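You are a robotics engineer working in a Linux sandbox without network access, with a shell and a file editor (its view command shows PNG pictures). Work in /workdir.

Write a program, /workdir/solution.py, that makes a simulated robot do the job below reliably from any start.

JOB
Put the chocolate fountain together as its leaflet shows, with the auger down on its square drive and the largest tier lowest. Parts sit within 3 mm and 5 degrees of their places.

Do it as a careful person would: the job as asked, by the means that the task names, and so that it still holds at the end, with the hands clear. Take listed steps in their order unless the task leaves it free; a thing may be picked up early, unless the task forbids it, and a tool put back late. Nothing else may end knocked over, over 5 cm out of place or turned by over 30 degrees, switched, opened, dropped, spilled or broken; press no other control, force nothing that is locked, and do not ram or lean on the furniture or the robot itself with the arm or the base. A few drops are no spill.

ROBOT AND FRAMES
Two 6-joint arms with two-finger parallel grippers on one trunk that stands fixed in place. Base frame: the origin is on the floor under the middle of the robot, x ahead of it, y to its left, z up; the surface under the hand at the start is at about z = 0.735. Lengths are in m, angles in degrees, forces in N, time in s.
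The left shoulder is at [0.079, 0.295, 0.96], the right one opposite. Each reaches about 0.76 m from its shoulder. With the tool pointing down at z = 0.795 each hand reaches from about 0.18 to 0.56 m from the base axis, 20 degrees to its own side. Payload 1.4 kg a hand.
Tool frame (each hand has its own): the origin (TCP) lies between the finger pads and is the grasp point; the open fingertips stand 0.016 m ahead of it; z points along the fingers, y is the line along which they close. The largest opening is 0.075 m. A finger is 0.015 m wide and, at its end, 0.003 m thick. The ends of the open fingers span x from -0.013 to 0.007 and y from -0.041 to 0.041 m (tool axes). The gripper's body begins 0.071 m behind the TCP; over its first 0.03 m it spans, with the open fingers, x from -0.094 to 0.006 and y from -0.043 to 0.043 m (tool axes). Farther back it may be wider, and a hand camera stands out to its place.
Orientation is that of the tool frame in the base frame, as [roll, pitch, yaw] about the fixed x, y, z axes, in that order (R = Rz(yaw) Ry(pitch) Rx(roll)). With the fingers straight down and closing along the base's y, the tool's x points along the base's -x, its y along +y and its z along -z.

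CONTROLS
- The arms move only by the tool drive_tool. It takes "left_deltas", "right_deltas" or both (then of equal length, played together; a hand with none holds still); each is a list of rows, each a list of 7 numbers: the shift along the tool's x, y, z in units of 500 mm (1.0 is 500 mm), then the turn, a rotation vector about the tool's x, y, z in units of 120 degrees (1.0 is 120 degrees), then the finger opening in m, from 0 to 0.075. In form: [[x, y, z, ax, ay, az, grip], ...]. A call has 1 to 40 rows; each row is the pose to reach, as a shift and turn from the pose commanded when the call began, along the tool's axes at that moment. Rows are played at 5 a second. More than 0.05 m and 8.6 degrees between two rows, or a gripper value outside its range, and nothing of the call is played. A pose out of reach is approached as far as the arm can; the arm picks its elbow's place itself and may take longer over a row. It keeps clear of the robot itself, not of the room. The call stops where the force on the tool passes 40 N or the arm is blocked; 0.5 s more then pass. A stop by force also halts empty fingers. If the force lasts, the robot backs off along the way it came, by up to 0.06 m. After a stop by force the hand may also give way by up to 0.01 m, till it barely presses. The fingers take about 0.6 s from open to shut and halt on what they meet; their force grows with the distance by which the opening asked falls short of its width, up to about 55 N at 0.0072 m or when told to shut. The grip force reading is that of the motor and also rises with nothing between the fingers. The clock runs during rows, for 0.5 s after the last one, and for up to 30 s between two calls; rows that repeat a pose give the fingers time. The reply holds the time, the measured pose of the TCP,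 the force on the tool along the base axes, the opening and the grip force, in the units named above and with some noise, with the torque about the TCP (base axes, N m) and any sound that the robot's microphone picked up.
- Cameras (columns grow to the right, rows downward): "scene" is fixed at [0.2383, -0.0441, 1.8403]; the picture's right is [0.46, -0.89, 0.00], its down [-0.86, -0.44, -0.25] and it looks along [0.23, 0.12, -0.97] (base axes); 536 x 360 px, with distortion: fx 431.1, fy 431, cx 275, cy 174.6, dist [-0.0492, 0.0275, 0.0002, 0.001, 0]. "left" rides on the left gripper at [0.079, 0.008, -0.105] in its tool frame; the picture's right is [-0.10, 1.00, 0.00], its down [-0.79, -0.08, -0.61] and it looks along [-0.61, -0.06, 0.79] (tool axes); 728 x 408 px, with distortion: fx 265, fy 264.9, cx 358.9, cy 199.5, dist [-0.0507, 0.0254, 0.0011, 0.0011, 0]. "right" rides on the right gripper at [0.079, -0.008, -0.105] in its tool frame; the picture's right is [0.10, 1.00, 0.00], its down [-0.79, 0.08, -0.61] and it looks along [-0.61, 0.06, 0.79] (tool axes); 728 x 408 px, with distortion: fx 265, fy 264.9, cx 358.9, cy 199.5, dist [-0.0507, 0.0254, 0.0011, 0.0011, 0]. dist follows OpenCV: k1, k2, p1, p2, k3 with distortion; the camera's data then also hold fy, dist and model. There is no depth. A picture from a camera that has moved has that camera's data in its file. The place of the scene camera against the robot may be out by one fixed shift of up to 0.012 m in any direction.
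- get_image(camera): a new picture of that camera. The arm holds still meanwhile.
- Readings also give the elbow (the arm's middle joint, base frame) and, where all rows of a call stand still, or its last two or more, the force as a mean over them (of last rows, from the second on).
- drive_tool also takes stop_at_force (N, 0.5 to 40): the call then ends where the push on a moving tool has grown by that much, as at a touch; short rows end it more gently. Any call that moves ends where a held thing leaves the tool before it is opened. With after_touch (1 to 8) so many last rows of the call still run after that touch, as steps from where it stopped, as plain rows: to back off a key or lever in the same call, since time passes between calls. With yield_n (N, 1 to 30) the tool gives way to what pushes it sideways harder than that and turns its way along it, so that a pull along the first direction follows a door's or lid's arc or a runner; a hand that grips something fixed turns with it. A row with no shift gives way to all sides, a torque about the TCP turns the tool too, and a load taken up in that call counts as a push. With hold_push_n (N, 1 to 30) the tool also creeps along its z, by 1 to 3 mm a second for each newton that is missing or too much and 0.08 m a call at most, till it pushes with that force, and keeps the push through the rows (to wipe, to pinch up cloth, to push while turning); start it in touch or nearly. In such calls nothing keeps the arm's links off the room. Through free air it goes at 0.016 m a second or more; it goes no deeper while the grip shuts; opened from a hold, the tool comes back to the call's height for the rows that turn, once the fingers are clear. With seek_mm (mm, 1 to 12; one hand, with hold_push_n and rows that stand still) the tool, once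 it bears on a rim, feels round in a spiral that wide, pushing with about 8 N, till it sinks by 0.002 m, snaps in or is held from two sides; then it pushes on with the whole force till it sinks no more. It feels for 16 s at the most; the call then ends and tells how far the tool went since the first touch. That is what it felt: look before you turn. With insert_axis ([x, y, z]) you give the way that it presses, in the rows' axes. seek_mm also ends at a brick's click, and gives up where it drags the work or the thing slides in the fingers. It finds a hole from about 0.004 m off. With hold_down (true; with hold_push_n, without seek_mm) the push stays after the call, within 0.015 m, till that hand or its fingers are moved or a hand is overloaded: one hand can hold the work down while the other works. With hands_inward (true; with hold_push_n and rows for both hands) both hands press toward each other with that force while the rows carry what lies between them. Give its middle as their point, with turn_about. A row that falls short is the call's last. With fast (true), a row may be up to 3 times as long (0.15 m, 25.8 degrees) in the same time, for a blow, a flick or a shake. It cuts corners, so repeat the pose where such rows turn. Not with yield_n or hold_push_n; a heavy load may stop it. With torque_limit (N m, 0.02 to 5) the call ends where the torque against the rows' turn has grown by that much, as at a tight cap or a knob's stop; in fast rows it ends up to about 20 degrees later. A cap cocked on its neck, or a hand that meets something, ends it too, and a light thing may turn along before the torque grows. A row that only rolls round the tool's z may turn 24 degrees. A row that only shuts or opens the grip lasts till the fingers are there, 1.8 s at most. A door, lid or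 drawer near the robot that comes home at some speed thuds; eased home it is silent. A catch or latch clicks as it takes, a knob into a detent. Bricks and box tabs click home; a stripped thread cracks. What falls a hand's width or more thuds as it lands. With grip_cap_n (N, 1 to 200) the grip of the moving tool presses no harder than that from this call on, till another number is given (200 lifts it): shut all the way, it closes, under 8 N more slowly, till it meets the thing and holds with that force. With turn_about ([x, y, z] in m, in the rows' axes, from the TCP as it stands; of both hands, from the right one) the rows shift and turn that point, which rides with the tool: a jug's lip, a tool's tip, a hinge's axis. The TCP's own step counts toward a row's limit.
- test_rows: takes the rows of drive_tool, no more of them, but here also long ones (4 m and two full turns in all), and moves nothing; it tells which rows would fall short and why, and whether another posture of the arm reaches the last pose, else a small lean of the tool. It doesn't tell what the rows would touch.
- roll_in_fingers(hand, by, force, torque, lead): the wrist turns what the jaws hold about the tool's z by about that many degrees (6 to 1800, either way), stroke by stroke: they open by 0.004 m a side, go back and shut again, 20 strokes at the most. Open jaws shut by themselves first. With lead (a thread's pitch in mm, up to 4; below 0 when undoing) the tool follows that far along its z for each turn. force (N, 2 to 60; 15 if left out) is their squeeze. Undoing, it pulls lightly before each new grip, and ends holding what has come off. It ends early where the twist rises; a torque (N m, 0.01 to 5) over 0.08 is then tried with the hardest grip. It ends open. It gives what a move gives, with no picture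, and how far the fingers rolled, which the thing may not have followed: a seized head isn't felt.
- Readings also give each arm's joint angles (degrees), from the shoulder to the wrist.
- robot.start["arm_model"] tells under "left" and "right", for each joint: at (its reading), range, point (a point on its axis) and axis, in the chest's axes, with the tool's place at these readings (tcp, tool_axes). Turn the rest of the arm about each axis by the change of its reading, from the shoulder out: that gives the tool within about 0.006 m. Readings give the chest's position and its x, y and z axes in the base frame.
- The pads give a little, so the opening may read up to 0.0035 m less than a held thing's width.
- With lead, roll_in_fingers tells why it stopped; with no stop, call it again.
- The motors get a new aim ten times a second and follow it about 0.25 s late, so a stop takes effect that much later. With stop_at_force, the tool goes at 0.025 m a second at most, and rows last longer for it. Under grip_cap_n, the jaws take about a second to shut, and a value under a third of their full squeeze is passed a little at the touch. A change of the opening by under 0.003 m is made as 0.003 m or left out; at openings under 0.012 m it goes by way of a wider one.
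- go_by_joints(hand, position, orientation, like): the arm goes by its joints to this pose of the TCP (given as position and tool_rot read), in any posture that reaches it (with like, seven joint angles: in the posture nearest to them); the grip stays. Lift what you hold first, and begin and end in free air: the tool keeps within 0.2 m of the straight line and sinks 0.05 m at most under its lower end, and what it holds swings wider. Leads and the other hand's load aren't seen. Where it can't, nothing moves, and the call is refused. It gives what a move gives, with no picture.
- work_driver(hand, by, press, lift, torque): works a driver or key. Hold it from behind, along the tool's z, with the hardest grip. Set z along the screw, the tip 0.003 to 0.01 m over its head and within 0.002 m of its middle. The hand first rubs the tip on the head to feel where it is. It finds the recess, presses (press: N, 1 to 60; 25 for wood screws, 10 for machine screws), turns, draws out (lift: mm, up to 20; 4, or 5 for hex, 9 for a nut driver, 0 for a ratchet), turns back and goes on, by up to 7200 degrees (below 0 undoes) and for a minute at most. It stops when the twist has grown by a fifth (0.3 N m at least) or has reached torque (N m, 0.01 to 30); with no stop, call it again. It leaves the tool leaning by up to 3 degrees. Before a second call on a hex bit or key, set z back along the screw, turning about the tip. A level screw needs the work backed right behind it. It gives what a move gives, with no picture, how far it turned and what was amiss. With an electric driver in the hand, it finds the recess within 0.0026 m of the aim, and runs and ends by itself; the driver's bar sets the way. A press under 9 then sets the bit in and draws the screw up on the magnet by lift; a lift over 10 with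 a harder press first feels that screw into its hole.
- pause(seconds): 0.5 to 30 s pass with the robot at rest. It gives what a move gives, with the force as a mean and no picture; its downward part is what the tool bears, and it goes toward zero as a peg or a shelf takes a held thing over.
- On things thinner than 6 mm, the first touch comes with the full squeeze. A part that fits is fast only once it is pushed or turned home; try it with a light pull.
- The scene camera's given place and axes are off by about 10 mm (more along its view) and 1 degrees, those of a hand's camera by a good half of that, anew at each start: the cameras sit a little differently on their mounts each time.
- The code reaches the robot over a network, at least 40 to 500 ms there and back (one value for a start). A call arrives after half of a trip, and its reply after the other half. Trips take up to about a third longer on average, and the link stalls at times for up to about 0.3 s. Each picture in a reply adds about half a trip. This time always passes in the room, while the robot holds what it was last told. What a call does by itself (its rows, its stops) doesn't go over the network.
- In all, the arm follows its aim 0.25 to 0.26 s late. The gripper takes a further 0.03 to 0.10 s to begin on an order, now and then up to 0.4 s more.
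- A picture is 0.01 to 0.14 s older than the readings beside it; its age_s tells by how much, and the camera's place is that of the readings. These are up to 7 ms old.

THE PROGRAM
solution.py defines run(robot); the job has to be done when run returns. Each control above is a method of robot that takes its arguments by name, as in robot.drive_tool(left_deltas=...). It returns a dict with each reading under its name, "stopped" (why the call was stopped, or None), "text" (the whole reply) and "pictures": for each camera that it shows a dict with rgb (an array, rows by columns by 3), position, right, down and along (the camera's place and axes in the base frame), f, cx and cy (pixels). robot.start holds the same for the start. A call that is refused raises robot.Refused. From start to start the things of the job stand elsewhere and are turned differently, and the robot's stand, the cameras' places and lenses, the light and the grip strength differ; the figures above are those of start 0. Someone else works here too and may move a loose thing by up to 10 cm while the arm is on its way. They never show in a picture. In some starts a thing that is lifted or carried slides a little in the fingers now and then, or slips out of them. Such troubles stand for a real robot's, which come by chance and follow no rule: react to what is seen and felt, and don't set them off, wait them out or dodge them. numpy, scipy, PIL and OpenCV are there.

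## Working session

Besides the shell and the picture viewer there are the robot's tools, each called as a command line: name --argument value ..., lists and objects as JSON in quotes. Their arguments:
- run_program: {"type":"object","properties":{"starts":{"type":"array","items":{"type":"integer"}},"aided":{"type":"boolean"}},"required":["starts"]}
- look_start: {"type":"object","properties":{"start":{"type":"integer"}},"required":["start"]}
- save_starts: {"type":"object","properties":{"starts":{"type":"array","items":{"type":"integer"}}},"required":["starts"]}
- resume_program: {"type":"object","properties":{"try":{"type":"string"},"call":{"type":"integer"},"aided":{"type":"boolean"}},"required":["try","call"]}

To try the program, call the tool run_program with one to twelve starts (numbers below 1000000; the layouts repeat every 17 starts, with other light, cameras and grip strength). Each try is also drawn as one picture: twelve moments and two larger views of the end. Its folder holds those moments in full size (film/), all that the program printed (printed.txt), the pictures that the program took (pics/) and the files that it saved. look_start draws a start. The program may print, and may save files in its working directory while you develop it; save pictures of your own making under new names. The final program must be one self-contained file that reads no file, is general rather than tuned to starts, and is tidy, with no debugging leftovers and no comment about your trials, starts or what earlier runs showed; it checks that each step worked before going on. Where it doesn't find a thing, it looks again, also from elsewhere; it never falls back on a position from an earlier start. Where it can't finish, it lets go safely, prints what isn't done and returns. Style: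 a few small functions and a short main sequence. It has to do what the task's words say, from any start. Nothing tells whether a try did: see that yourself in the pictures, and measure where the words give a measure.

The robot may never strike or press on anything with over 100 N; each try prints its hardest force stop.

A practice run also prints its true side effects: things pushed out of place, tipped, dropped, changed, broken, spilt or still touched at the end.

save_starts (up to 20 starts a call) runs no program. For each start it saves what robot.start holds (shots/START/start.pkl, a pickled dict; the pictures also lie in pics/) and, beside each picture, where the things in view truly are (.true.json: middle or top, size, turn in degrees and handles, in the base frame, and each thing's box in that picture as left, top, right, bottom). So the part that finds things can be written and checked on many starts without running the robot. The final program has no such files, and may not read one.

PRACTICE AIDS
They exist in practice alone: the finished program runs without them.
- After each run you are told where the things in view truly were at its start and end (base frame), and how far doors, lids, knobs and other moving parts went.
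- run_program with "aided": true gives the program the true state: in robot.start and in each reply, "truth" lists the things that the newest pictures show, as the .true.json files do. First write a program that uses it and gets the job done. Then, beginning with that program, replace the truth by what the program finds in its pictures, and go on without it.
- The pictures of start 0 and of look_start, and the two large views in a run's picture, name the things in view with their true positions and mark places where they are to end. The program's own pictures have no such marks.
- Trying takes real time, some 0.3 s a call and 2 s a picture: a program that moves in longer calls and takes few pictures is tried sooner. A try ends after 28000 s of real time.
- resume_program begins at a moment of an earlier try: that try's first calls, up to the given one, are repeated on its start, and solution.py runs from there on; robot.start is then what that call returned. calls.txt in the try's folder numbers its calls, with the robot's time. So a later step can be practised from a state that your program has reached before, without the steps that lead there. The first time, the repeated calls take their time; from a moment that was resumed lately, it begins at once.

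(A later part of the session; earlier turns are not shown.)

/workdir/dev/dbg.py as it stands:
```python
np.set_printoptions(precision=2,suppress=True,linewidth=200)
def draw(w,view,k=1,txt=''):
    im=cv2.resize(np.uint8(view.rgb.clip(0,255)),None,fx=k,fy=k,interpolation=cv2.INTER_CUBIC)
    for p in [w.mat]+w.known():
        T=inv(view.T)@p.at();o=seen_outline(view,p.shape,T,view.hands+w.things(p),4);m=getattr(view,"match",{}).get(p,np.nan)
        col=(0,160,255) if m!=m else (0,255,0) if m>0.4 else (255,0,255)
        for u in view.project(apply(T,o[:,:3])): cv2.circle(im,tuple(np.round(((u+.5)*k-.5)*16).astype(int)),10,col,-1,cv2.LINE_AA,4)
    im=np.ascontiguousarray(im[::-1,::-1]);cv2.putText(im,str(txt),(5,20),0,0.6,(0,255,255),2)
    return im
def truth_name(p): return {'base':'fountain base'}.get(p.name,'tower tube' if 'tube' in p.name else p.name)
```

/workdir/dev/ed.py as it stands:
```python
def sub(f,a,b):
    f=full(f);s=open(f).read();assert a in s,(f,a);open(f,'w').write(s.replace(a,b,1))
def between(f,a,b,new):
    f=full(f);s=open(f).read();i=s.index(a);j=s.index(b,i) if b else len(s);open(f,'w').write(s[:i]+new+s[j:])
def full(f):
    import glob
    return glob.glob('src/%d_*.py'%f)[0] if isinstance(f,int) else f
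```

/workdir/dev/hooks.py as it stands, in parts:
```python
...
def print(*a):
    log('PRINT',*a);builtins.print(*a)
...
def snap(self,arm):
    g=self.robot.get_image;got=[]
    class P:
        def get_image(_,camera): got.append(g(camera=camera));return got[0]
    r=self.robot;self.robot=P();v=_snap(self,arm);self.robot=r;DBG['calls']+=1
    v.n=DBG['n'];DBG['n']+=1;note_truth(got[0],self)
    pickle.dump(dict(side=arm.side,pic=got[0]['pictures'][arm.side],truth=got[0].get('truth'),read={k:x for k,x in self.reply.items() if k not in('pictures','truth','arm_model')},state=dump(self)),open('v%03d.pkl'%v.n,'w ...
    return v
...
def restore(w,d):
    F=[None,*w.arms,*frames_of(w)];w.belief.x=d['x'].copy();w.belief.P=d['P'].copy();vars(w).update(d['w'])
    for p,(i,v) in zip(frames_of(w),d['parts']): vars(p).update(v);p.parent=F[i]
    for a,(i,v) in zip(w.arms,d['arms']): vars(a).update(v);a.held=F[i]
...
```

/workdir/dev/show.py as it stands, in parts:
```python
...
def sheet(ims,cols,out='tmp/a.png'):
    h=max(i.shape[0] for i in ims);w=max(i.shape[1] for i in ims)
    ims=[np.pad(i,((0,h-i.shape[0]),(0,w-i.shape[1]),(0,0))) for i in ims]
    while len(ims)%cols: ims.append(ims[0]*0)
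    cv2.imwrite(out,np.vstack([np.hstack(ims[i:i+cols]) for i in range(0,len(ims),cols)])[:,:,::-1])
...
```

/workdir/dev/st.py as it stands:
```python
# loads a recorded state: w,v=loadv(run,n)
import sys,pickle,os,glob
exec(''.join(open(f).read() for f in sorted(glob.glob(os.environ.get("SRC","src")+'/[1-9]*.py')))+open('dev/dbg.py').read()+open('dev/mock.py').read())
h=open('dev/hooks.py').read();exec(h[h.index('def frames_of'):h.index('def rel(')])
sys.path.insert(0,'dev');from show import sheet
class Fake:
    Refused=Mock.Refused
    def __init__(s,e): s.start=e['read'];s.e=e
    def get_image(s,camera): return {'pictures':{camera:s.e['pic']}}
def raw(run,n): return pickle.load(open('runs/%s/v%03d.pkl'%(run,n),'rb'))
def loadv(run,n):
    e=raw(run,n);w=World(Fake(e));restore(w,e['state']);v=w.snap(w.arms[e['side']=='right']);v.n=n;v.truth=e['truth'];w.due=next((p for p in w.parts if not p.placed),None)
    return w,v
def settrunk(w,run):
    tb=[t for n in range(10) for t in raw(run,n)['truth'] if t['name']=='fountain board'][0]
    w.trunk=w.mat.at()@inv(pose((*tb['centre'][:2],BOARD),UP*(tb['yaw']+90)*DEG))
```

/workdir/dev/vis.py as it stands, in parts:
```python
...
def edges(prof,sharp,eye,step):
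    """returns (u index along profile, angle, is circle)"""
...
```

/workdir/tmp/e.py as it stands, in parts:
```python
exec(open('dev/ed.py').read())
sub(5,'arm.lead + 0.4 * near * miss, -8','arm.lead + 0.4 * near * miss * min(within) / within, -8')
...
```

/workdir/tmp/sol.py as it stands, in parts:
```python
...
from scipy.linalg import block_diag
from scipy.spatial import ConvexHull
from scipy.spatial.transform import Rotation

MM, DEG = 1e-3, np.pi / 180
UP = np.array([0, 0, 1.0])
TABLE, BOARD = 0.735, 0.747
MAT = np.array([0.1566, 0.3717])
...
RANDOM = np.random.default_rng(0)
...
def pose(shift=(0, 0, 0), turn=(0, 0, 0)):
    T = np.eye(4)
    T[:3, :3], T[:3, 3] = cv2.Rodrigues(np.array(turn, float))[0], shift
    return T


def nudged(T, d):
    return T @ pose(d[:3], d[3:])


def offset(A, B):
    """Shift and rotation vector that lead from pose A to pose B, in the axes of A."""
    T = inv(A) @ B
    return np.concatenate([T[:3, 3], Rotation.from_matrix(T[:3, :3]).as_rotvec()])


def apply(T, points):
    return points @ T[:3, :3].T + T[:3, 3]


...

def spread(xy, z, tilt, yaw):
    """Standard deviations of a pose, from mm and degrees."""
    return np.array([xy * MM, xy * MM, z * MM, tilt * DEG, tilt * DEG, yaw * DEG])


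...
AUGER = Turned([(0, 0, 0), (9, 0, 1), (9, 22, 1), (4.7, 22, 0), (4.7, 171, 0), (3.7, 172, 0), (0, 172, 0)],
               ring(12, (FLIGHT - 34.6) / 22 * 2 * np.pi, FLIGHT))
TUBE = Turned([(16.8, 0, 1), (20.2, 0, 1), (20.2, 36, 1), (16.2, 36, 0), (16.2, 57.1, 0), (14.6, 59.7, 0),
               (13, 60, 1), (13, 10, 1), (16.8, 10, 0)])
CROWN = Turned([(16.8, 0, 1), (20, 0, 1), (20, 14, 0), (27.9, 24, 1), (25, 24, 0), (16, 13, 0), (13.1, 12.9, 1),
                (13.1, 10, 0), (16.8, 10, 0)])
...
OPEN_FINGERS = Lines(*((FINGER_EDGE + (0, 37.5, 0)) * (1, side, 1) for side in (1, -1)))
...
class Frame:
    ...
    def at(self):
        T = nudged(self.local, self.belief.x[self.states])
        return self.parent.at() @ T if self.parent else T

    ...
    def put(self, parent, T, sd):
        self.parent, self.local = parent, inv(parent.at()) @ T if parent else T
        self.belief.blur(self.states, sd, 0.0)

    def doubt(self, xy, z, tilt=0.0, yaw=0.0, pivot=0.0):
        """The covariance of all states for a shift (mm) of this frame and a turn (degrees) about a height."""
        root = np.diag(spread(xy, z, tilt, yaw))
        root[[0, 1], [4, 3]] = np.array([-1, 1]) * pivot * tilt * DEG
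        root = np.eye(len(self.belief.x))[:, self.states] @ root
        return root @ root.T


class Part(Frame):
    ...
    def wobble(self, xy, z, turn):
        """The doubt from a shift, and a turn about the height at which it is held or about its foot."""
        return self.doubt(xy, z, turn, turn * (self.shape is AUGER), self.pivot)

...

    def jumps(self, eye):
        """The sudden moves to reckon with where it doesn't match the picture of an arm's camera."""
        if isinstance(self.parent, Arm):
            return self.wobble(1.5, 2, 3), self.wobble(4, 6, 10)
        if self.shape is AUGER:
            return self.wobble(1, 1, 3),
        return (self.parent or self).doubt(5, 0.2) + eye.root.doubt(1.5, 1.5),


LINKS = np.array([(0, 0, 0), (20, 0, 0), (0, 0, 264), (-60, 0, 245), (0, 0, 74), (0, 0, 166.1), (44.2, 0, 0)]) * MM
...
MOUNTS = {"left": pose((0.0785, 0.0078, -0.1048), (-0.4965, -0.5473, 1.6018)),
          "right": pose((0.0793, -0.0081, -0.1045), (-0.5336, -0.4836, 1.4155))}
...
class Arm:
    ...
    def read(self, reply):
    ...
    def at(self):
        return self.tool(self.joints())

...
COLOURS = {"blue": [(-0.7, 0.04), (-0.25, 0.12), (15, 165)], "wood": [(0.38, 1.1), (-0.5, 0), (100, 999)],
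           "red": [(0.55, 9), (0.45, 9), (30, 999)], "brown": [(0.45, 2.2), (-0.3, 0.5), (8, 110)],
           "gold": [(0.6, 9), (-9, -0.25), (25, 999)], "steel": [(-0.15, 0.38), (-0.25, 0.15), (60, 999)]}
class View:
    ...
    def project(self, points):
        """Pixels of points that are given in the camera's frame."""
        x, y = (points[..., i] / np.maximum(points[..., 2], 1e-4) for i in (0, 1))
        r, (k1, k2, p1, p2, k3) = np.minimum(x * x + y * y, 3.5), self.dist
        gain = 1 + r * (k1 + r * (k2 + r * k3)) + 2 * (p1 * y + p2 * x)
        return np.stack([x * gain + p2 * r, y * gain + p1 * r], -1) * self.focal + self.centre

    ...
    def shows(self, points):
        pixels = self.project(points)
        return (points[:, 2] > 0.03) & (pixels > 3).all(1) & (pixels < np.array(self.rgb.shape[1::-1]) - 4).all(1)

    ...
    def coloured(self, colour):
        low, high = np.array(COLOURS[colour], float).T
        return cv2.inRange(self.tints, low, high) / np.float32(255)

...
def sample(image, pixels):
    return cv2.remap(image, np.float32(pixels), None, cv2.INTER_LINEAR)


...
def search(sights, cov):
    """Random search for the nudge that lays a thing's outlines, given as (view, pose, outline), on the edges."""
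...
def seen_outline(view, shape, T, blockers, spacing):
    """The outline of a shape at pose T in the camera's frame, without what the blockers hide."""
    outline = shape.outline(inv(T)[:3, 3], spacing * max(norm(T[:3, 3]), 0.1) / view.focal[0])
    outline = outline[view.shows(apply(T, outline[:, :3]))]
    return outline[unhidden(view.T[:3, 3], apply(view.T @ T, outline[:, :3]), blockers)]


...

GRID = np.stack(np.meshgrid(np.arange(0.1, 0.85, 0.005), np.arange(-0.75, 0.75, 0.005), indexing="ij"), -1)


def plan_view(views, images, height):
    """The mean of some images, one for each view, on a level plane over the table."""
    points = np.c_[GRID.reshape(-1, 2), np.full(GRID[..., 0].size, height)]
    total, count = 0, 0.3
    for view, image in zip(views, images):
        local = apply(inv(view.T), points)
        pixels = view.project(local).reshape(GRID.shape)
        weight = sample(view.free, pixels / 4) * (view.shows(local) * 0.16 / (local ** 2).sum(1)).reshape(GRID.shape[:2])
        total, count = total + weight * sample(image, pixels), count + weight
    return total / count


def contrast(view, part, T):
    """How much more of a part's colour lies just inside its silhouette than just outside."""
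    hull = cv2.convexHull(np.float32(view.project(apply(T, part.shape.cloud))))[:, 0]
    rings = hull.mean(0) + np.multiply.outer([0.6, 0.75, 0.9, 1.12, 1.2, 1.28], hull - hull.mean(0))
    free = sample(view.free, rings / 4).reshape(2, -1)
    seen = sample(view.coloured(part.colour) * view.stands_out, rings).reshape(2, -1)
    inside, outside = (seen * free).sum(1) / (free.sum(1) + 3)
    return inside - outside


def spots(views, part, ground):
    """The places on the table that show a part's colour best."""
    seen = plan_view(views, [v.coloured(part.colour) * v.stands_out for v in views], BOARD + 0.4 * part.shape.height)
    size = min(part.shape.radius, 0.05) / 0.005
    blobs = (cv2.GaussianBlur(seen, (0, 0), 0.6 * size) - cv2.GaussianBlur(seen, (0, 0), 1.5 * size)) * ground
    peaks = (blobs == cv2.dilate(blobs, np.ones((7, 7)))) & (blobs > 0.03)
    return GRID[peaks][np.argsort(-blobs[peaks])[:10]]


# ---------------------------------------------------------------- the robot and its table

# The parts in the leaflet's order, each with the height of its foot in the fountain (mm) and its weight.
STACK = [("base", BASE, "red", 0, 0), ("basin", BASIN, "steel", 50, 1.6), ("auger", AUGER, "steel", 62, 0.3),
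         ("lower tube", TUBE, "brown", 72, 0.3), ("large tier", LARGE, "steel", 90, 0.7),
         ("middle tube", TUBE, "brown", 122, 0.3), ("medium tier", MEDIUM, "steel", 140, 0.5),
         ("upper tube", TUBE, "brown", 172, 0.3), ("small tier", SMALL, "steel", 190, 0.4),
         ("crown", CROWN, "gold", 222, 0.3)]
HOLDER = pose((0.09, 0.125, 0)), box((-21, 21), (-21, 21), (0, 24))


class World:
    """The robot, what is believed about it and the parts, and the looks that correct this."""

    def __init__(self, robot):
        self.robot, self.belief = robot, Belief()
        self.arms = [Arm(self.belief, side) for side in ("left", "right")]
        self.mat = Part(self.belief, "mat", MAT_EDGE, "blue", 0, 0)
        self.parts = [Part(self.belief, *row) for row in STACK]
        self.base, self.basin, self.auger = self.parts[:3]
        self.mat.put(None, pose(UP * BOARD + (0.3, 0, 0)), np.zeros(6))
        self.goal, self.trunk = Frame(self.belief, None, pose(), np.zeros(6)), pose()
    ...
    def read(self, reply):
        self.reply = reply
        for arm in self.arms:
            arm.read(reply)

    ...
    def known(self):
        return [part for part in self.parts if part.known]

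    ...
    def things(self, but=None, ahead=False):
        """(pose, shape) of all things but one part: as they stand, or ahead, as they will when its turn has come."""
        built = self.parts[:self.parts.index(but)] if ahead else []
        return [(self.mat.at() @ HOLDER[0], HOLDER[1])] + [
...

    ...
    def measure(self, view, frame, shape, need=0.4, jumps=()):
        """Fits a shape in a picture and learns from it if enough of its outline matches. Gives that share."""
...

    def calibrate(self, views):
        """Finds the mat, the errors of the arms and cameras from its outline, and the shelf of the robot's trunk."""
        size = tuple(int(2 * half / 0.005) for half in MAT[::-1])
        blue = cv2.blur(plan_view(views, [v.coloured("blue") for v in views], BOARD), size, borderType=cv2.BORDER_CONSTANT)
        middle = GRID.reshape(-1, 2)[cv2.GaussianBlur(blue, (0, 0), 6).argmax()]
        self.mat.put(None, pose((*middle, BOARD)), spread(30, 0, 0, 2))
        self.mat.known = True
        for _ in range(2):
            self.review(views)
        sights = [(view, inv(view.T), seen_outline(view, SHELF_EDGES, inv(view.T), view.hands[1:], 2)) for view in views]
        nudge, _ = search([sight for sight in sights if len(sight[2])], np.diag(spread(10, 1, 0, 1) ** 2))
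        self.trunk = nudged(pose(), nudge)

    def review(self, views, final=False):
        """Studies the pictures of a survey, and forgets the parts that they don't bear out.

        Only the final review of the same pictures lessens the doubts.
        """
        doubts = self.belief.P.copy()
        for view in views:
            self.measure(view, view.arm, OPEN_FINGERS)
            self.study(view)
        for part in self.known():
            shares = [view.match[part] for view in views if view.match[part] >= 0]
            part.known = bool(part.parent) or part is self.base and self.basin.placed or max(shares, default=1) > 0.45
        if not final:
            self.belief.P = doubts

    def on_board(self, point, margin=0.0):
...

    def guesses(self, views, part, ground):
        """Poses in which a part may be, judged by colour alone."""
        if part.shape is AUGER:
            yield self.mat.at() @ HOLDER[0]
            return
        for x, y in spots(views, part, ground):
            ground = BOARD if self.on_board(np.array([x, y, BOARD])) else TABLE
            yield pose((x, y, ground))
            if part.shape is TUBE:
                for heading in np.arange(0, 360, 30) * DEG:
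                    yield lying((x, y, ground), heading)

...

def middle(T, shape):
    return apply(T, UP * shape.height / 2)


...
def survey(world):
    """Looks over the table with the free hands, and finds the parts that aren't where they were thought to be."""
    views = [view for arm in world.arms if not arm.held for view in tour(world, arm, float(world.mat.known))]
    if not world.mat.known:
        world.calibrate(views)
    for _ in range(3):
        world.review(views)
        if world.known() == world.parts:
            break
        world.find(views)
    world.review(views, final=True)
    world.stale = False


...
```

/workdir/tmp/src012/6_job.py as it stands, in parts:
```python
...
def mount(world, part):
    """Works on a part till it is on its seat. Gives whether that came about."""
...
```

View /workdir/tmp/a.png

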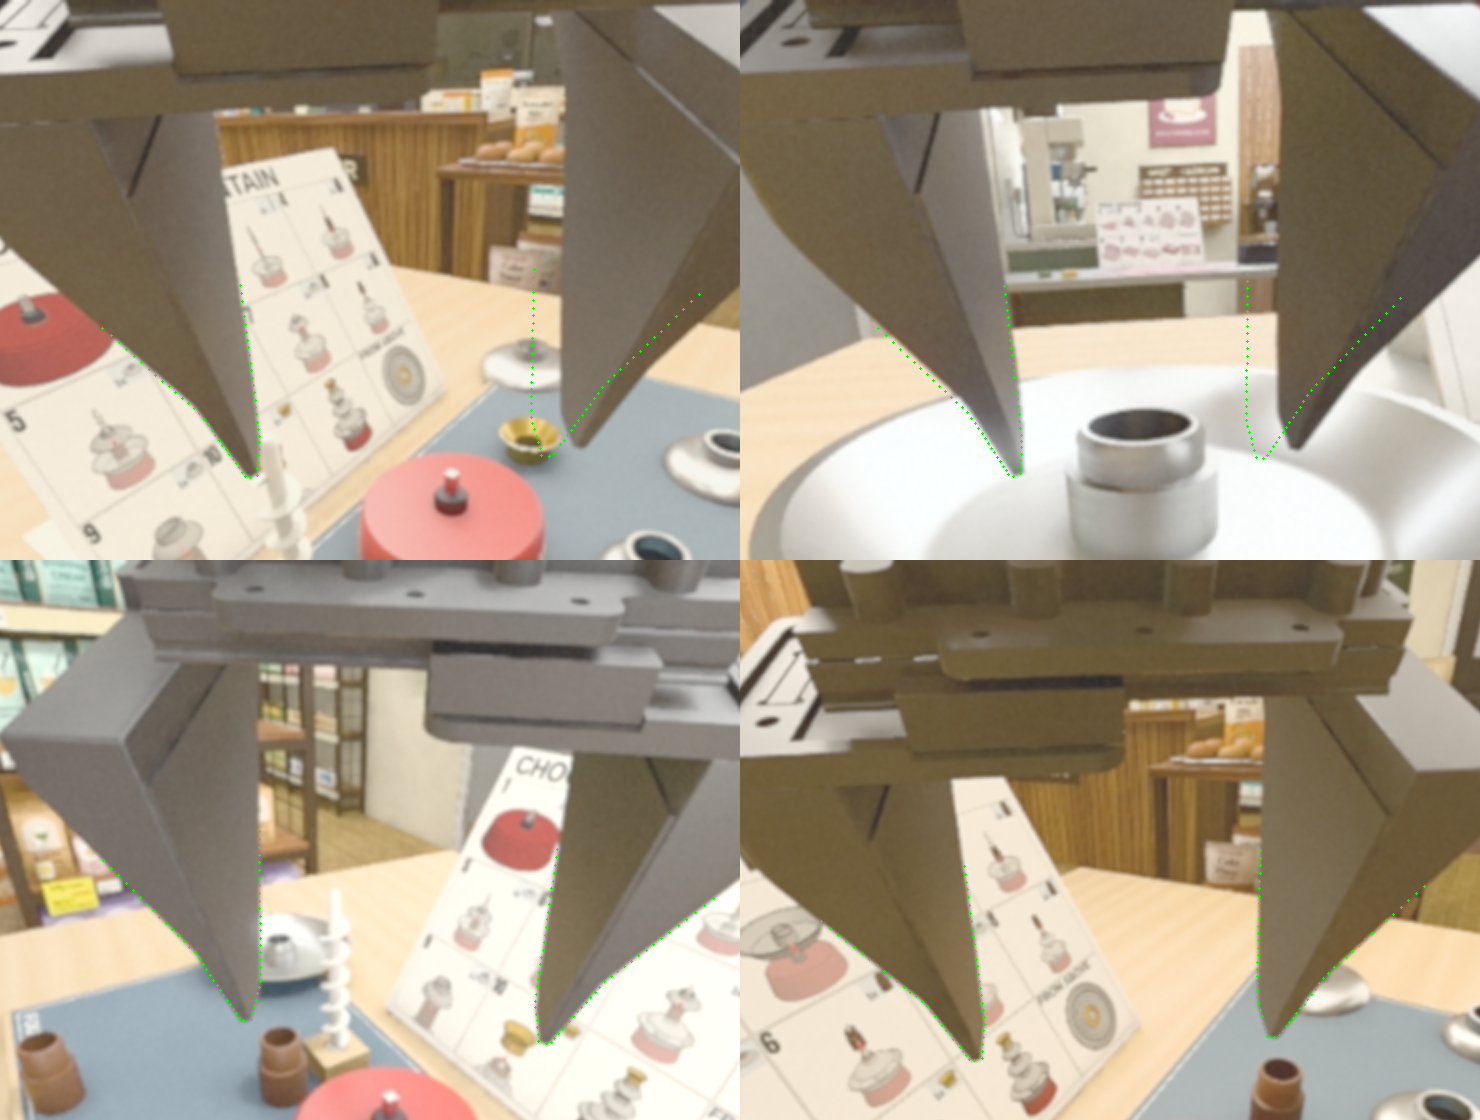

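```bash
cd /workdir && cat dev/ed.py && python3 - <<'E'
exec(open('dev/ed.py').read())
sub(1,"from scipy.spatial import ConvexHull\n","from scipy.ndimage import gaussian_filter, map_coordinates\nfrom scipy.spatial import ConvexHull, KDTree\n")
between(2,"    def jumps(self, eye):","\n\nLINKS",'''    def jumps(self, eye):
        """The sudden moves to reckon with where it doesn't match the picture of an arm's camera."""
        if isinstance(self.parent, Arm):
            return self.wobble(1.5, 2, 3), self.wobble(4, 6, 10)
        if self.shape is AUGER:
            return self.wobble(1, 1, 3),
        pushed = (self.parent or self).doubt(5, 0.2) + eye.root.doubt(1.5, 1.5)
        return (pushed,) if self.placed else (pushed, pushed + self.wobble(0, 5, 9))
''')
between(4,"    def calibrate(self, views):","        size = tuple",'''    def mount(self, arm, views):
        """Finds how a camera sits on its hand from where its pictures show the open fingers."""
        outline, found = OPEN_FINGERS.outline(None, 3 * MM), []
        for depth in np.arange(-20, 21, 4) * MM:
            T = pose(UP * depth) @ inv(arm.camera.local)
            nudge, score = search([(view, T, outline) for view in views], np.diag(spread(4.5, 4.5, 0, 0) ** 2))
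            found.append((score, nudged(T, nudge)))
        arm.camera.put(arm, arm.at() @ inv(best_of(found)), spread(2.5, 2.5, 0.45, 0.45))
        for view in views:
            view.T = view.T @ inv(MOUNTS[arm.side]) @ arm.camera.local

    def calibrate(self, views):
        """Finds the mat, the errors of the arms and cameras from its outline, and the shelf of the robot's trunk."""
        for arm in self.arms:
            self.mount(arm, [view for view in views if view.arm is arm])
''')
sub(4,"self.measure(view, view.arm, OPEN_FINGERS)","self.measure(view, view.arm, OPEN_FINGERS, 0.6)")
sub(1,'''def spread(xy''','''def best_of(options):
    """The thing with the highest score among (score, thing) pairs."""
    return max(options, key=lambda option: option[0])[1]


def spread(xy''')
E
cat > dev/sv.py <<'E'
# replays the first survey of recorded runs: sv.py pattern
exec(open('dev/st.py').read())
def first_survey(run):
    E=[raw(run,n) for n in range(10)];f=Fake(E[0]);w=World(f);V=[]
    for e in E:
        f.e=e;w.read(e['read']);V.append(w.snap(w.arms[e['side']=='right']))
    global tour
    tour=lambda world,arm,stray:[v for v in V if v.arm is arm]
    survey(w);return w,V,E
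def errors(w,E,parts=None):
    T={(t['name'],tuple(t['centre'])):t for e in E for t in e['truth']};b=[t for t in T.values() if t['name']=='fountain board'][0]
    X=pose((*b['centre'][:2],BOARD),UP*(b['yaw']+90)*DEG)@inv(w.mat.at());o=[]
    for p in parts or w.parts:
        if not p.known: o.append(p.name+' MISSING');continue
        c=middle(X@p.at(),p.shape)+UP*0.009*(p is w.base);t=min((t for t in T.values() if t['name']==truth_name(p)),key=lambda t:norm(c-t['centre']),default=None)
        if t is None: o.append(p.name+' PHANTOM %s'%c);continue
        d=norm(c-t['centre'])/MM;a=np.arccos(min(1,p.at()[2,2]))/DEG
        if d>6 or abs(a-t['tilt'])>4 or parts: o.append('%s d%.0f t%.0f/%d'%(p.name,d,a,t['tilt']))
    return o
if __name__=='__main__':
  for d in sorted(sum((glob.glob('runs/'+a) for a in sys.argv[1:]),[])):
    t0=time.time();w,V,E=first_survey(d[5:]);P=w.belief.P.copy()
    sh=[round(w.measure(v,v.arm,OPEN_FINGERS,2)*100) for v in V]
    print(d[5:],'%.0fs'%(time.time()-t0),*[(offset(MOUNTS[a.side],inv(a.at())@a.camera.at())[:3]/MM).round() for a in w.arms],sorted(sh[:5])[2],sorted(sh[5:])[2],'yaw %.0f'%(offset(w.mat.at(),w.auger.at())[5]/DEG),errors(w,E),flush=True)
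E
export OMP_NUM_THREADS=1 OPENBLAS_NUM_THREADS=1; (python3 dev/sv.py '017*' '013_start4[14]' > tmp/o1.txt 2>&1 & python3 dev/sv.py '014_start[56]*' > tmp/o2.txt 2>&1; wait); cat tmp/o1.txt tmp/o2.txt
```

```text
def sub(f,a,b):
    f=full(f);s=open(f).read();assert a in s,(f,a);open(f,'w').write(s.replace(a,b,1))
def between(f,a,b,new):
    f=full(f);s=open(f).read();i=s.index(a);j=s.index(b,i) if b else len(s);open(f,'w').write(s[:i]+new+s[j:])
def full(f):
    import glob
    return glob.glob('src/%d_*.py'%f)[0] if isinstance(f,int) else f
013_start41 16s [-1.  2. -1.] [ 0. -1. 13.] 99 98 yaw 0 []
013_start44 15s [-3.  5. -1.] [-8. -2.  6.] 99 99 yaw 0 []
017_start68 18s [ 1.  4. -2.] [-3.  0. -7.] 97 98 yaw -0 []
017_start69 18s [5. 2. 2.] [-5. -6. -2.] 99 99 yaw 0 []
017_start70 13s [ 4.  2. -4.] [ 6. -3. -1.] 100 99 yaw 0 []
017_start74 16s [ 2.  3. -4.] [-2.  2. -8.] 97 98 yaw -0 []
017_start75 14s [ 4. -3. -1.] [0. 0. 4.] 99 98 yaw 0 []
017_start77 16s [-1.  2. -1.] [ 8.  1. -5.] 98 100 yaw 0 []
017_start80 21s [3. 4. 2.] [2. 0. 0.] 98 100 yaw -0 ['upper tube MISSING']
017_start83 15s [ 9. -4. 15.] [6. 1. 3.] 95 98 yaw 0 []
014_start50 16s [ 3.  1. 11.] [-0. -5. -2.] 97 99 yaw -0 []
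014_start51 20s [ 2.  6. -8.] [-4.  3. 12.] 95 97 yaw 0 []
014_start52 13s [ 1. -5.  2.] [-1.  1. -5.] 98 98 yaw 0 []
014_start55 13s [ 4. -2.  6.] [ 9. -6. -1.] 100 99 yaw 0 []
014_start59 17s [ 2.  4. -9.] [-3.  0. -2.] 99 96 yaw 0 ['large tier d1 t7/3']
014_start60 24s [-2. -5.  8.] [-2.  8.  1.] 99 99 yaw 0 ['upper tube MISSING']
014_start62 17s [  1.   1. -11.] [ -6.   0. -14.] 99 99 yaw 0 []
014_start63 13s [ 4. -2.  4.] [1. 2. 3.] 98 98 yaw -0 []
014_start64 15s [ 3. -7.  7.] [2. 1. 5.] 99 99 yaw -0 []
014_start66 16s [-1. -1.  9.] [-4. -5. -6.] 96 95 yaw 0 []
014_start67 15s [ -6.  -6. -11.] [-4. -2.  5.] 96 95 yaw -0 ['small tier d13 t17/14']
```

```bash
cd /workdir && python3 - <<'E'
exec(open('dev/ed.py').read())
between(3,"def contrast(view, part, T):",None,'''def contrast(view, part, T):
    """How much more of a part's colour lies just inside its silhouette than just outside."""
    hull = cv2.convexHull(np.float32(view.project(apply(T, part.shape.cloud))))[:, 0]
    rings = hull.mean(0) + np.multiply.outer([0.6, 0.75, 0.9, 1.12, 1.2, 1.28], hull - hull.mean(0))
    free, seen = sample(view.free, rings / 4).reshape(2, -1), sample(view.marks[part.colour], rings).reshape(2, -1)
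    inside, outside = (seen * free).sum(1) / (free.sum(1) + 3)
    return inside - outside


def spots(views, part, table):
    """The places on the table that show a part's colour best."""
    seen = plan_view(views, [view.marks[part.colour] for view in views], BOARD + 0.4 * part.shape.height)
    size = min(part.shape.radius, 0.05) / CELL
    blobs = (cv2.GaussianBlur(seen, (0, 0), 0.6 * size) - cv2.GaussianBlur(seen, (0, 0), 1.5 * size)) * table
    peaks = (blobs == cv2.dilate(blobs, np.ones((7, 7)))) & (blobs > 0.03)
    return GRID[peaks][np.argsort(-blobs[peaks])[:10]]


def unexplained(view, colour, things):
    """Where a picture shows a colour outside the silhouettes of some things, given as (pose, shape)."""
    image = view.marks[colour].copy()
    for T, shape in things:
        points = apply(inv(view.T) @ T, shape.cloud)
        if points[:, 2].min() > 0.02:
            cv2.fillConvexPoly(image, cv2.convexHull(np.int32(view.project(points))), 0)
    return cv2.morphologyEx(image, cv2.MORPH_OPEN, np.ones((3, 3)))


def tumbled(views, images, shape, table):
    """Poses of any attitude over the table that lay a shape's body on what the images mark in all views."""
    seen = np.dstack([plan_view(views, images, TABLE + level * CELL) for level in range(56)])
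    size = np.array([1, 1, 0]) * (2 + shape.radius / CELL)
    seen = (gaussian_filter(seen, 0.7) - gaussian_filter(seen, size)) * table[..., None]
    body = RANDOM.choice(shape.cloud, 120) - UP * shape.height / 2
    odds = np.maximum(seen.ravel(), 1e-3) ** 4
    cells = np.unravel_index(RANDOM.choice(seen.size, 3000, p=odds / odds.sum()), seen.shape)
    draws = np.c_[np.transpose(cells), Rotation.from_quat(RANDOM.normal(size=(3000, 4))).as_rotvec()]
    scores = np.full(len(draws), -1.0)
    for count in np.geomspace(2000, 24, 60).astype(int):
        tries = draws + RANDOM.normal(size=draws.shape) * np.repeat([0.7, 0.004 / body.std(0).max()], 3)
        points = body @ Rotation.from_rotvec(-tries[:, 3:]).as_matrix() / CELL + tries[:, None, :3]
        score = map_coordinates(seen, points.T, order=1).mean(0)
        draws, scores = np.where((score > scores)[:, None], tries, draws), np.maximum(score, scores)
        best = np.argsort(-scores)[:count]
        draws, scores = draws[best], scores[best]
    for draw, flip in product(draws, (0, np.pi)):
        yield (pose(np.r_[GRID[0, 0], TABLE] + draw[:3] * CELL, draw[3:]) @ pose(turn=(flip, 0, 0))
               @ pose(-UP * shape.height / 2, UP * RANDOM.uniform(0, 2 * np.pi)))

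''')
sub(3,"GRID = np.stack(np.meshgrid(np.arange(0.1, 0.85, 0.005), np.arange(-0.75, 0.75, 0.005), indexing=\"ij\"), -1)","CELL = 0.005\nGRID = np.dstack(np.mgrid[0.1:0.85:CELL, -0.75:0.75:CELL])")
between(4,"    def guesses(self, views, part, ground):","def middle(",'''    def guesses(self, views, part, table, anyhow):
        """Poses in which a part may be, judged by colour alone, each with its doubt: at rest, or tumbled anyhow."""
        if anyhow:
            alike = [(p.at(), p.shape) for p in self.known() if p.colour == part.colour]
            for T in tumbled(views, [unexplained(view, part.colour, alike) for view in views], part.shape, table):
                yield T, spread(4, 8, 2.5, 0) if part.shape is AUGER else spread(6, 6, 10, 0)
        elif part.shape is AUGER:
            yield self.mat.at() @ HOLDER[0], spread(1, 0, 0.5, 0)
        else:
            for x, y in spots(views, part, table):
                spot = np.array([x, y, BOARD if self.on_board(np.array([x, y, BOARD])) else TABLE])
                flat = self.on_board(spot, 0.02 + part.shape.radius / 3)
                yield pose(spot), spread(10, 1, 1, 0) if flat else spread(8, 6, 7, 0)
                for heading in range(0, 360 * (part.shape is TUBE), 30):
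                    yield lying(TUBE, spot, heading * DEG), spread(8, 6, 7, 0)

    def judge(self, views, part, guess, doubt):
        """How well the pictures' edges and colours agree with the best pose near a guess, and that pose."""
        sights = []
        for view in sorted(views, key=lambda view: norm(view.T[:3, 3] - guess[:3, 3])):
            T = inv(view.T) @ guess
            if len(sights) < 4 and view.shows(middle(T, part.shape)[None]):
                line = seen_outline(view, part.shape, T, view.hands + self.things(), 4)
                sights += [(view, T, line[::1 + len(line) // 70])] * (len(line) > 25)
        if not sights:
            return 0, guess
        nudge, score = search(sights, np.diag(doubt ** 2))
        colour = np.mean([contrast(view, part, nudged(T, nudge)) for view, T, _ in sights])
        return score * (1.5 if part.shape is AUGER else np.sqrt(max(colour, 0))), nudged(guess, nudge)

    def mark(self, views):
        """Marks the parts' colours in the pictures. Gives a plan of where the table top was seen."""
        bare = []
        for view in views:
            T = inv(self.mat.at()) @ view.T
            rays = view.rays() @ T[:3, :3].T
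            off_mat = (abs(T[:2, 3] + rays[:, :2] * T[2, 3] / np.maximum(-rays[:, 2:], 1e-3)) > MAT - 0.004).any(1)
            off_mat = cv2.resize(np.float32(off_mat).reshape(view.free.shape), view.rgb.shape[1::-1])
            bare.append(view.coloured("blue") + view.coloured("wood") * off_mat)
            view.marks = {colour: view.coloured(colour) * (1 - bare[-1]) for colour in COLOURS}
        table = cv2.GaussianBlur(plan_view(views, bare, TABLE), (0, 0), 4)
        return np.minimum(2 * cv2.morphologyEx(table, cv2.MORPH_CLOSE, np.ones((51, 51))), 1) ** 2

    def find(self, views, anyhow):
        """Looks for the parts that aren't known in the given pictures."""
        table, missing = self.mark(views), {part.shape: part for part in self.parts if not part.known}
        found = [(*self.judge(views, part, *guess), shape)
                 for shape, part in missing.items() for guess in self.guesses(views, part, table, anyhow)]
        for score, T, shape in sorted(found, key=lambda f: -f[0]):
            part = next((p for p in self.parts if p.shape is shape and not p.known), None)
            taken = any(norm(middle(T, shape) - middle(p.at(), p.shape)) < max(shape.radius, p.shape.radius, 0.03)
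                        for p in self.known() if not anyhow or p.shape is shape)
            if part and score > 0.19 and not taken:
                self.rest(part, T)

    def rest(self, part, T):
        """Notes that a part rests near a pose: flat on the board, or else leaning or lying."""
        part.known, part.misses, yaw = True, 0, 15 * (part.shape is AUGER)
        if T[2, 2] > np.cos(8 * DEG) and T[2, 3] < BOARD + 0.01 and self.on_board(T[:3, 3], 0.01 + part.shape.radius / 3):
            part.put(None, pose((*T[:2, 3], BOARD), UP * np.arctan2(T[1, 0], T[0, 0])), spread(3, 0.15, 0.05, yaw))
        else:
            part.put(None, T, spread(3, 3, 4, yaw))


def lying(shape, spot, heading):
    """The pose of a shape that lies on its side at a spot."""
    T = pose(turn=UP * heading) @ pose(turn=(0, (73 if shape is CROWN else 90) * DEG, 0)) @ pose(-UP * shape.height / 2)
    return pose(spot - UP * apply(T, shape.cloud)[:, 2].min()) @ T


''')
sub(4,"int(2 * half / 0.005)","int(2 * half / CELL)")
sub(6,'''    for _ in range(3):
        world.review(views)''','''    for anyhow in (False, False, True):
        world.review(views)''')
sub(6,"world.find(views)","world.find(views, anyhow)")
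E
cat > dev/tb.py <<'E'
# re-detection in the last survey of runs: tb.py run:partindex,..
exec(open('dev/sv.py').read().split("if __name__")[0])
def last_survey(run,end=None):
    N=end or len(glob.glob('runs/%s/v*.pkl'%run));E=[raw(run,n) for n in range(N-10,N)];f=Fake(E[0]);w=World(f);restore(w,E[0]['state']);V=[]
    for n,e in enumerate(E):
        f.e=e;w.read(e['read']);V.append(w.snap(w.arms[e['side']=='right']));V[-1].n=N-10+n
    return w,V,E
def crops(w,V,p,c,k=2,n=3):
    out=[]
    for v in sorted(V,key=lambda v:norm(v.T[:3,3]-c)):
        l=apply(inv(v.T),c)[None]
        if v.shows(l) and sample(v.free,v.project(l)[None]/4)[0,0]>.5 and len(out)<n:
            im=np.pad(draw(w,v,k),((125,125),(125,125),(0,0)));u=((np.array([728,408])-v.project(l)[0])*k).astype(int);out.append(im[u[1]:u[1]+250,u[0]:u[0]+250].copy())
    return out
if __name__=='__main__':
  ims=[]
  for a in sys.argv[2:]:
    run,ids=a.split(':');w,V,E=last_survey(run);w.review(V);w.find(V,False);w.review(V)
    for i in map(int,ids.split(',')):
        p=w.parts[i];before=errors(w,E,[p]);p.known=False;t0=time.time();tb=w.mark(V);G=list(w.guesses(V,p,tb,True));t1=time.time()
        J=sorted([w.judge(V,p,*g) for g in G],key=lambda j:-j[0]);t2=time.time()
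        p.known=True;p.put(None,G[0][0],np.zeros(6));g0=errors(w,E,[p]);w.rest(p,J[0][1]);j0=errors(w,E,[p]);w.review(V);w.review(V)
        print(run,'plain',before,'guess',g0,'judged',j0,np.array([j[0] for j in J[:24:4]]),'final',errors(w,E,[p]),[round(100*v.match[p]) for v in V if v.match[p]>=0],'%.0f+%.0fs'%(t1-t0,t2-t1),'yaw%.0f'%(offset(w.mat.at(),p.at())[5]/DEG) if i==2 else '',flush=True)
        k=p.known;p.known=True;ims+=crops(w,V,p,middle(p.at(),p.shape));p.known=k
  sheet(ims,6);os.rename('tmp/a.png','tmp/%s.png'%sys.argv[1])
E
export OMP_NUM_THREADS=1 OPENBLAS_NUM_THREADS=1; (python3 dev/tb.py b 017_start68:2,3 017_start69:2 017_start70:2 017_start74:2 017_start75:2 > tmp/o1.txt 2>&1 & python3 dev/tb.py c 017_start77:2,9 017_start80:2,6 017_start83:8,9 > tmp/o2.txt 2>&1; wait); cat tmp/o1.txt tmp/o2.txt
```

```text
017_start68 plain ['auger MISSING'] guess ['auger d334 t91/17'] judged ['auger d296 t75/17'] [0.31 0.22 0.19 0.18 0.16 0.15] final ['auger MISSING'] [] 5+2s yaw-49
017_start68 plain ['lower tube d1 t89/90'] guess ['lower tube d6 t24/90'] judged ['lower tube d1 t92/90'] [0.32 0.21 0.16 0.13 0.11 0.11] final ['lower tube d1 t89/90'] [80, 92, 89, 94] 4+2s 
017_start69 plain ['auger MISSING'] guess ['auger d447 t77/90'] judged ['auger d173 t156/90'] [0.59 0.29 0.25 0.22 0.21 0.19] final ['auger d171 t156/90'] [4, 63] 4+1s yaw-7
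017_start70 plain ['auger MISSING'] guess ['auger d339 t45/95'] judged ['auger d333 t129/95'] [0.32 0.28 0.25 0.23 0.2  0.18] final ['auger MISSING'] [] 4+2s yaw19
017_start74 plain ['auger MISSING'] guess ['auger d387 t97/0'] judged ['auger d2 t0/0'] [0.44 0.36 0.32 0.28 0.27 0.26] final ['auger d1 t0/0'] [67, 75, 67] 4+2s yaw11
017_start75 plain ['auger MISSING'] guess ['auger d367 t128/0'] judged ['auger d311 t106/0'] [0.4  0.29 0.25 0.2  0.17 0.14] final ['auger MISSING'] [] 4+1s yaw-36
017_start77 plain ['auger MISSING'] guess ['auger d222 t73/17'] judged ['auger d222 t107/17'] [0.37 0.33 0.28 0.25 0.21 0.2 ] final ['auger MISSING'] [] 5+1s yaw107
017_start77 plain ['crown d11 t9/159'] guess ['crown d551 t75/159'] judged ['crown d552 t76/159'] [0.23 0.2  0.18 0.15 0.13 0.11] final ['crown d555 t78/159'] [52] 6+1s 
017_start80 plain ['auger MISSING'] guess ['auger d11 t173/0'] judged ['auger d1 t0/0'] [0.42 0.37 0.35 0.32 0.28 0.26] final ['auger d1 t0/0'] [83, 66, 63, 85] 4+2s yaw-0
017_start80 plain ['medium tier d0 t0/0'] guess ['medium tier d11 t135/0'] judged ['medium tier d1 t0/0'] [0.5  0.48 0.45 0.4  0.36 0.32] final ['medium tier d0 t0/0'] [90, 90, 89] 4+2s 
017_start83 plain ['small tier MISSING'] guess ['small tier d18 t37/180'] judged ['small tier d2 t177/180'] [0.39 0.36 0.23 0.22 0.21 0.2 ] final ['small tier d1 t179/180'] [60, 68, 58] 4+2s 
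017_start83 plain ['crown MISSING'] guess ['crown d453 t63/73'] judged ['crown d443 t101/73'] [0.14 0.09 0.08 0.07 0.06 0.06] final ['crown d443 t101/73'] [72, 12] 5+2s 
```

```bash
cd /workdir && cat > tmp/a.py <<'E'
exec(open('dev/tb.py').read().split("if __name__=='__main__':\n  ims")[0])
ims=[];pics=[]
for run,i in (('017_start68',2),('017_start69',2),('017_start70',2),('017_start75',2),('017_start77',2),('017_start83',9)):
    w,V,E=last_survey(run);w.review(V);w.find(V,False);w.review(V);p=w.parts[i];p.known=False;tb=w.mark(V)
    alike=[(q.at(),q.shape) for q in w.known() if q.colour==p.colour];I=[unexplained(v,p.colour,alike) for v in V]
    seen=np.dstack([plan_view(V,I,TABLE+l*CELL) for l in range(56)]);m=seen.max(2)
    im=np.uint8(255*np.dstack([m*tb,m,tb*0.5]).clip(0,1))[::-1,::-1];ims.append(cv2.resize(im,(500,250)))
    if run in('017_start70','017_start75'):
        for k in (1,2,4): pics.append(cv2.resize(np.uint8((V[k].rgb*(1-I[k][...,None]*(1,0,1))*(0.5+0.5*cv2.resize(V[k].free,(728,408)))[...,None]).clip(0,255))[::-1,::-1],(500,250),interpolation=cv2.INTER_AREA))
sheet(ims+pics,3)
E
export OMP_NUM_THREADS=1 OPENBLAS_NUM_THREADS=1; python3 tmp/a.py
```

```text
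(no output)
```

View /workdir/tmp/a.png

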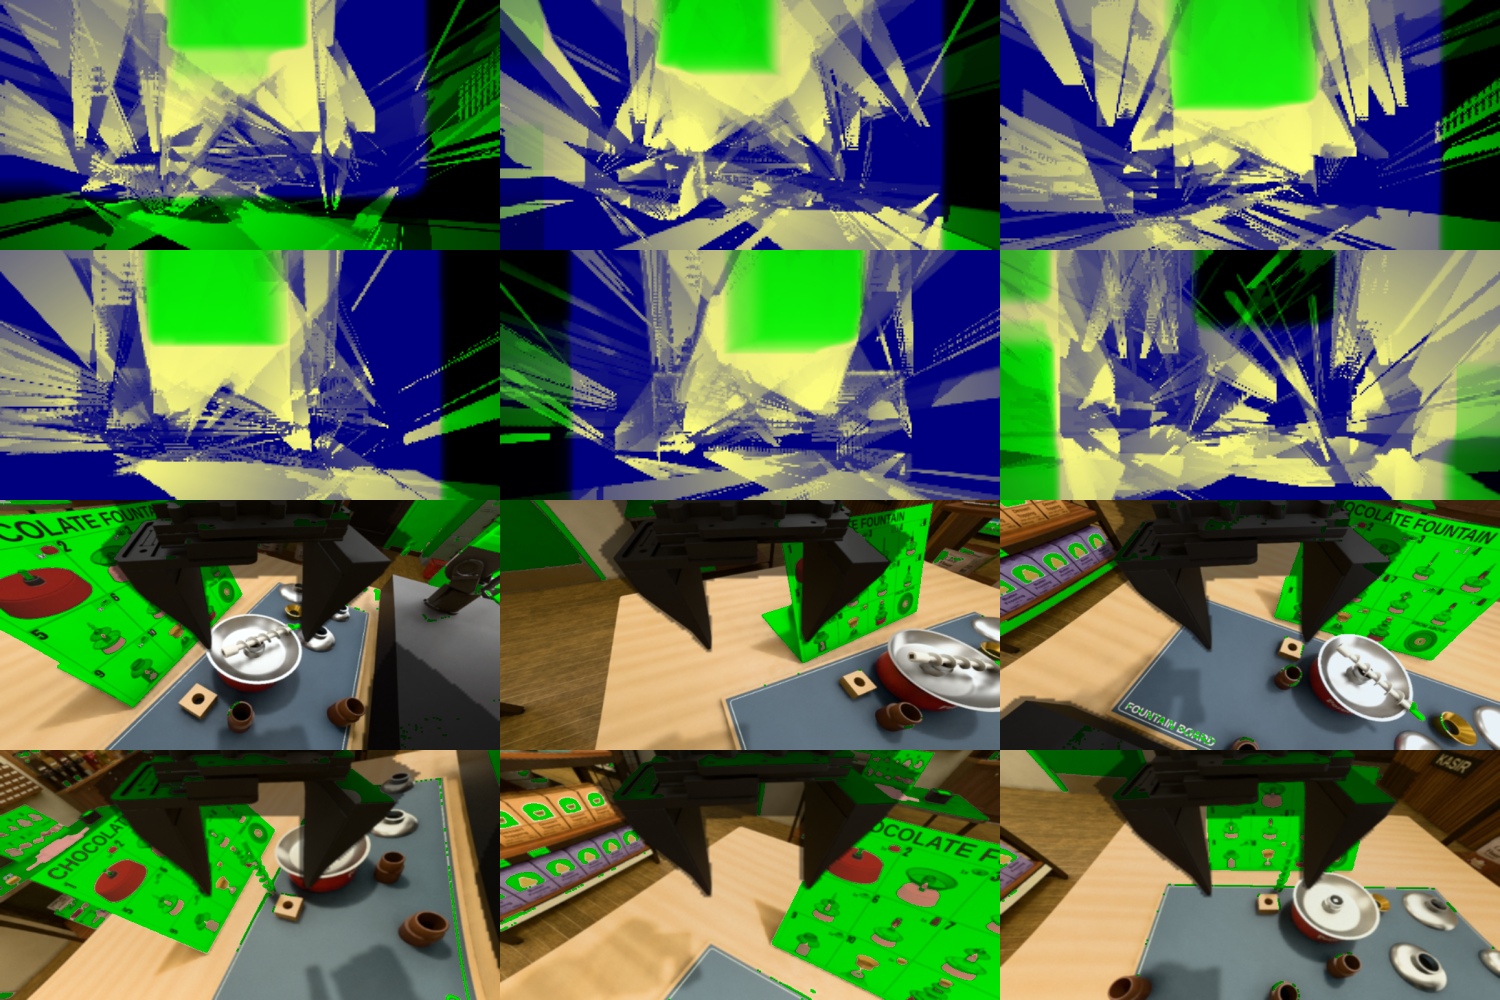

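```bash
cd /workdir && python3 - <<'E'
exec(open('dev/ed.py').read())
between(3,"def unexplained(",None,'''def evidence(view, colour, things):
    """How much each pixel speaks for a part of a colour, given the things (pose, shape) that share this colour."""
    explained = np.float32(~view.near_mat)
    for T, shape in things:
        points = apply(inv(view.T) @ T, shape.cloud)
        if points[:, 2].min() > 0.02:
            cv2.fillConvexPoly(explained, cv2.convexHull(np.int32(view.project(points))), 1)
    crossed = cv2.GaussianBlur(norm(view.edges[1], axis=2), (0, 0), 4) - norm(cv2.GaussianBlur(view.edges[1], (0, 0), 4), axis=2)
    return cv2.GaussianBlur(view.marks[colour] * np.where(explained, 3 * crossed, 1) - 0.5 * view.bare, (0, 0), 1.5)


def tumbled(views, images, shape, things):
    """Poses of any attitude, on the table or on some things, that lay a shape on what the images mark in all views."""
    seen = np.dstack([plan_view(views, images, TABLE + level * CELL, 3) for level in range(56)])
    corner, ground = np.r_[GRID[0, 0], TABLE], np.full(GRID.shape[:2], (BOARD - TABLE) / CELL)
    x, y, z = (np.vstack([apply(T, thing.cloud) for T, thing in things]) - corner).T / CELL
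    np.maximum.at(ground.ravel(), np.ravel_multi_index(np.int32([x, y]), ground.shape, "clip"), z)
    ground = cv2.dilate(ground, np.ones((5, 5)))
    body, odds = RANDOM.choice(shape.cloud, 120) - UP * shape.height / 2, np.maximum(seen.ravel(), 1e-3) ** 4
    cells = np.unravel_index(RANDOM.choice(seen.size, 3000, p=odds / odds.sum()), seen.shape)
    draws = np.c_[np.transpose(cells), Rotation.from_quat(RANDOM.normal(size=(3000, 4))).as_rotvec()]
    scores = np.full(len(draws), -1.0)
    for count in np.geomspace(2500, 30, 80).astype(int):
        tries = draws + RANDOM.normal(size=draws.shape) * np.repeat([0.7, 0.004 / body.std(0).max()], 3)
        points = body @ Rotation.from_rotvec(-tries[:, 3:]).as_matrix() / CELL
        x, y, z = (points + tries[:, None, :3]).T
        rise = np.maximum(-z.min(0), np.minimum((map_coordinates(ground, [x, y], order=0) - z).max(0), 0))
        tries[:, 2] += rise
        score = map_coordinates(seen, [x, y, z + rise], order=1).mean(0)
        draws, scores = np.where((score > scores)[:, None], tries, draws), np.maximum(score, scores)
        best = np.argsort(-scores)[:count]
        draws, scores = draws[best], scores[best]
    for draw, flip in product(draws, (0, np.pi)):
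        yield (pose(corner + draw[:3] * CELL, draw[3:]) @ pose(turn=(flip, 0, 0))
               @ pose(-UP * shape.height / 2, UP * RANDOM.uniform(0, 2 * np.pi)))

''')
sub(3,"def plan_view(views, images, height):","def plan_view(views, images, height, caution=0.3):")
sub(3,"total, count = 0, 0.3","total, count = 0, caution")
sub(1,"gaussian_filter, map_coordinates","map_coordinates")
sub(4,"tumbled(views, [unexplained(view, part.colour, alike) for view in views], part.shape, table)","tumbled(views, [evidence(view, part.colour, alike) for view in views], part.shape, self.things())")
between(4,"        bare = []\n","        return np.minimum(2 *",'''        for view in views:
            T = inv(self.mat.at()) @ view.T
            rays = cv2.resize((view.rays() @ T[:3, :3].T).reshape(*view.free.shape, 3), view.rgb.shape[1::-1])
            beyond = abs(T[:2, 3] + rays[..., :2] * T[2, 3] / np.maximum(-rays[..., 2:], 1e-3)) - MAT
            view.near_mat = (beyond < (0.025, 0.3)).all(2)
            view.bare = view.coloured("blue") + view.coloured("wood") * (beyond > -0.004).any(2)
            view.marks = {colour: view.coloured(colour) * (1 - view.bare) for colour in COLOURS}
        table = cv2.GaussianBlur(plan_view(views, [view.bare for view in views], TABLE), (0, 0), 4)
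''')
E
export OMP_NUM_THREADS=1 OPENBLAS_NUM_THREADS=1; cat > dev/tb.sh <<'E'
export OMP_NUM_THREADS=1 OPENBLAS_NUM_THREADS=1
(python3 dev/tb.py b 017_start68:2,3 017_start69:2 017_start70:2 017_start74:2 017_start75:2 > tmp/o1.txt 2>&1 & python3 dev/tb.py c 017_start77:2,9 017_start80:2,6 017_start83:8,9 > tmp/o2.txt 2>&1; wait); cat tmp/o1.txt tmp/o2.txt | tr -d "'" | sed 's/017_start//; s/\[auger/[/g'
E
bash dev/tb.sh
```

```text
68 plain [ MISSING] guess [ d31 t35/17] judged [ d156 t46/17] [0.45 0.41 0.3  0.28 0.27 0.21] final [ d155 t46/17] [83, 24] 7+3s yaw-161
68 plain [lower tube d1 t89/90] guess [lower tube d2 t78/90] judged [lower tube d1 t90/90] [0.36 0.35 0.34 0.31 0.27 0.2 ] final [lower tube d1 t89/90] [80, 94, 89, 94] 6+2s 
69 plain [ MISSING] guess [ d354 t126/90] judged [ d155 t129/90] [0.38 0.28 0.24 0.2  0.19 0.19] final [ d153 t131/90] [23, 13, 27, 65, 42, 56] 4+2s yaw69
70 plain [ MISSING] guess [ d10 t90/95] judged [ d4 t94/95] [0.46 0.44 0.4  0.38 0.37 0.35] final [ d2 t94/95] [75, 70, 69, 62, 52, 56] 4+3s yaw48
74 plain [ MISSING] guess [ d1 t2/0] judged [ d0 t0/0] [0.48 0.44 0.4  0.38 0.37 0.35] final [ d0 t0/0] [68, 77, 70] 5+4s yaw-5
75 plain [ MISSING] guess [ d153 t45/0] judged [ d160 t132/0] [0.27 0.24 0.22 0.15 0.13 0.12] final [ MISSING] [] 5+2s yaw-48
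77 plain [ MISSING] guess [ d21 t154/17] judged [ d3 t17/17] [0.4  0.26 0.22 0.21 0.2  0.2 ] final [ d3 t17/17] [61, 73, 57, 52] 7+4s yaw-53
77 plain [crown d11 t8/159] guess [crown d722 t112/159] judged [crown d710 t126/159] [0.25 0.19 0.18 0.17 0.16 0.16] final [crown d710 t126/159] [58, 74, 45] 5+3s 
80 plain [ MISSING] guess [ d13 t171/0] judged [ d1 t0/0] [0.44 0.37 0.32 0.31 0.29 0.25] final [ d1 t0/0] [81, 71, 64, 80] 4+3s yaw-8
80 plain [medium tier d0 t0/0] guess [medium tier d7 t145/0] judged [medium tier d0 t0/0] [0.52 0.49 0.47 0.44 0.42 0.4 ] final [medium tier d0 t0/0] [91, 91, 88] 4+2s 
83 plain [small tier MISSING] guess [small tier d19 t33/180] judged [small tier d1 t177/180] [0.39 0.34 0.24 0.22 0.21 0.2 ] final [small tier d1 t179/180] [61, 70, 57] 5+2s 
83 plain [crown MISSING] guess [crown d725 t97/73] judged [crown d718 t92/73] [0.14 0.12 0.11 0.09 0.07 0.06] final [crown MISSING] [] 4+2s 
```

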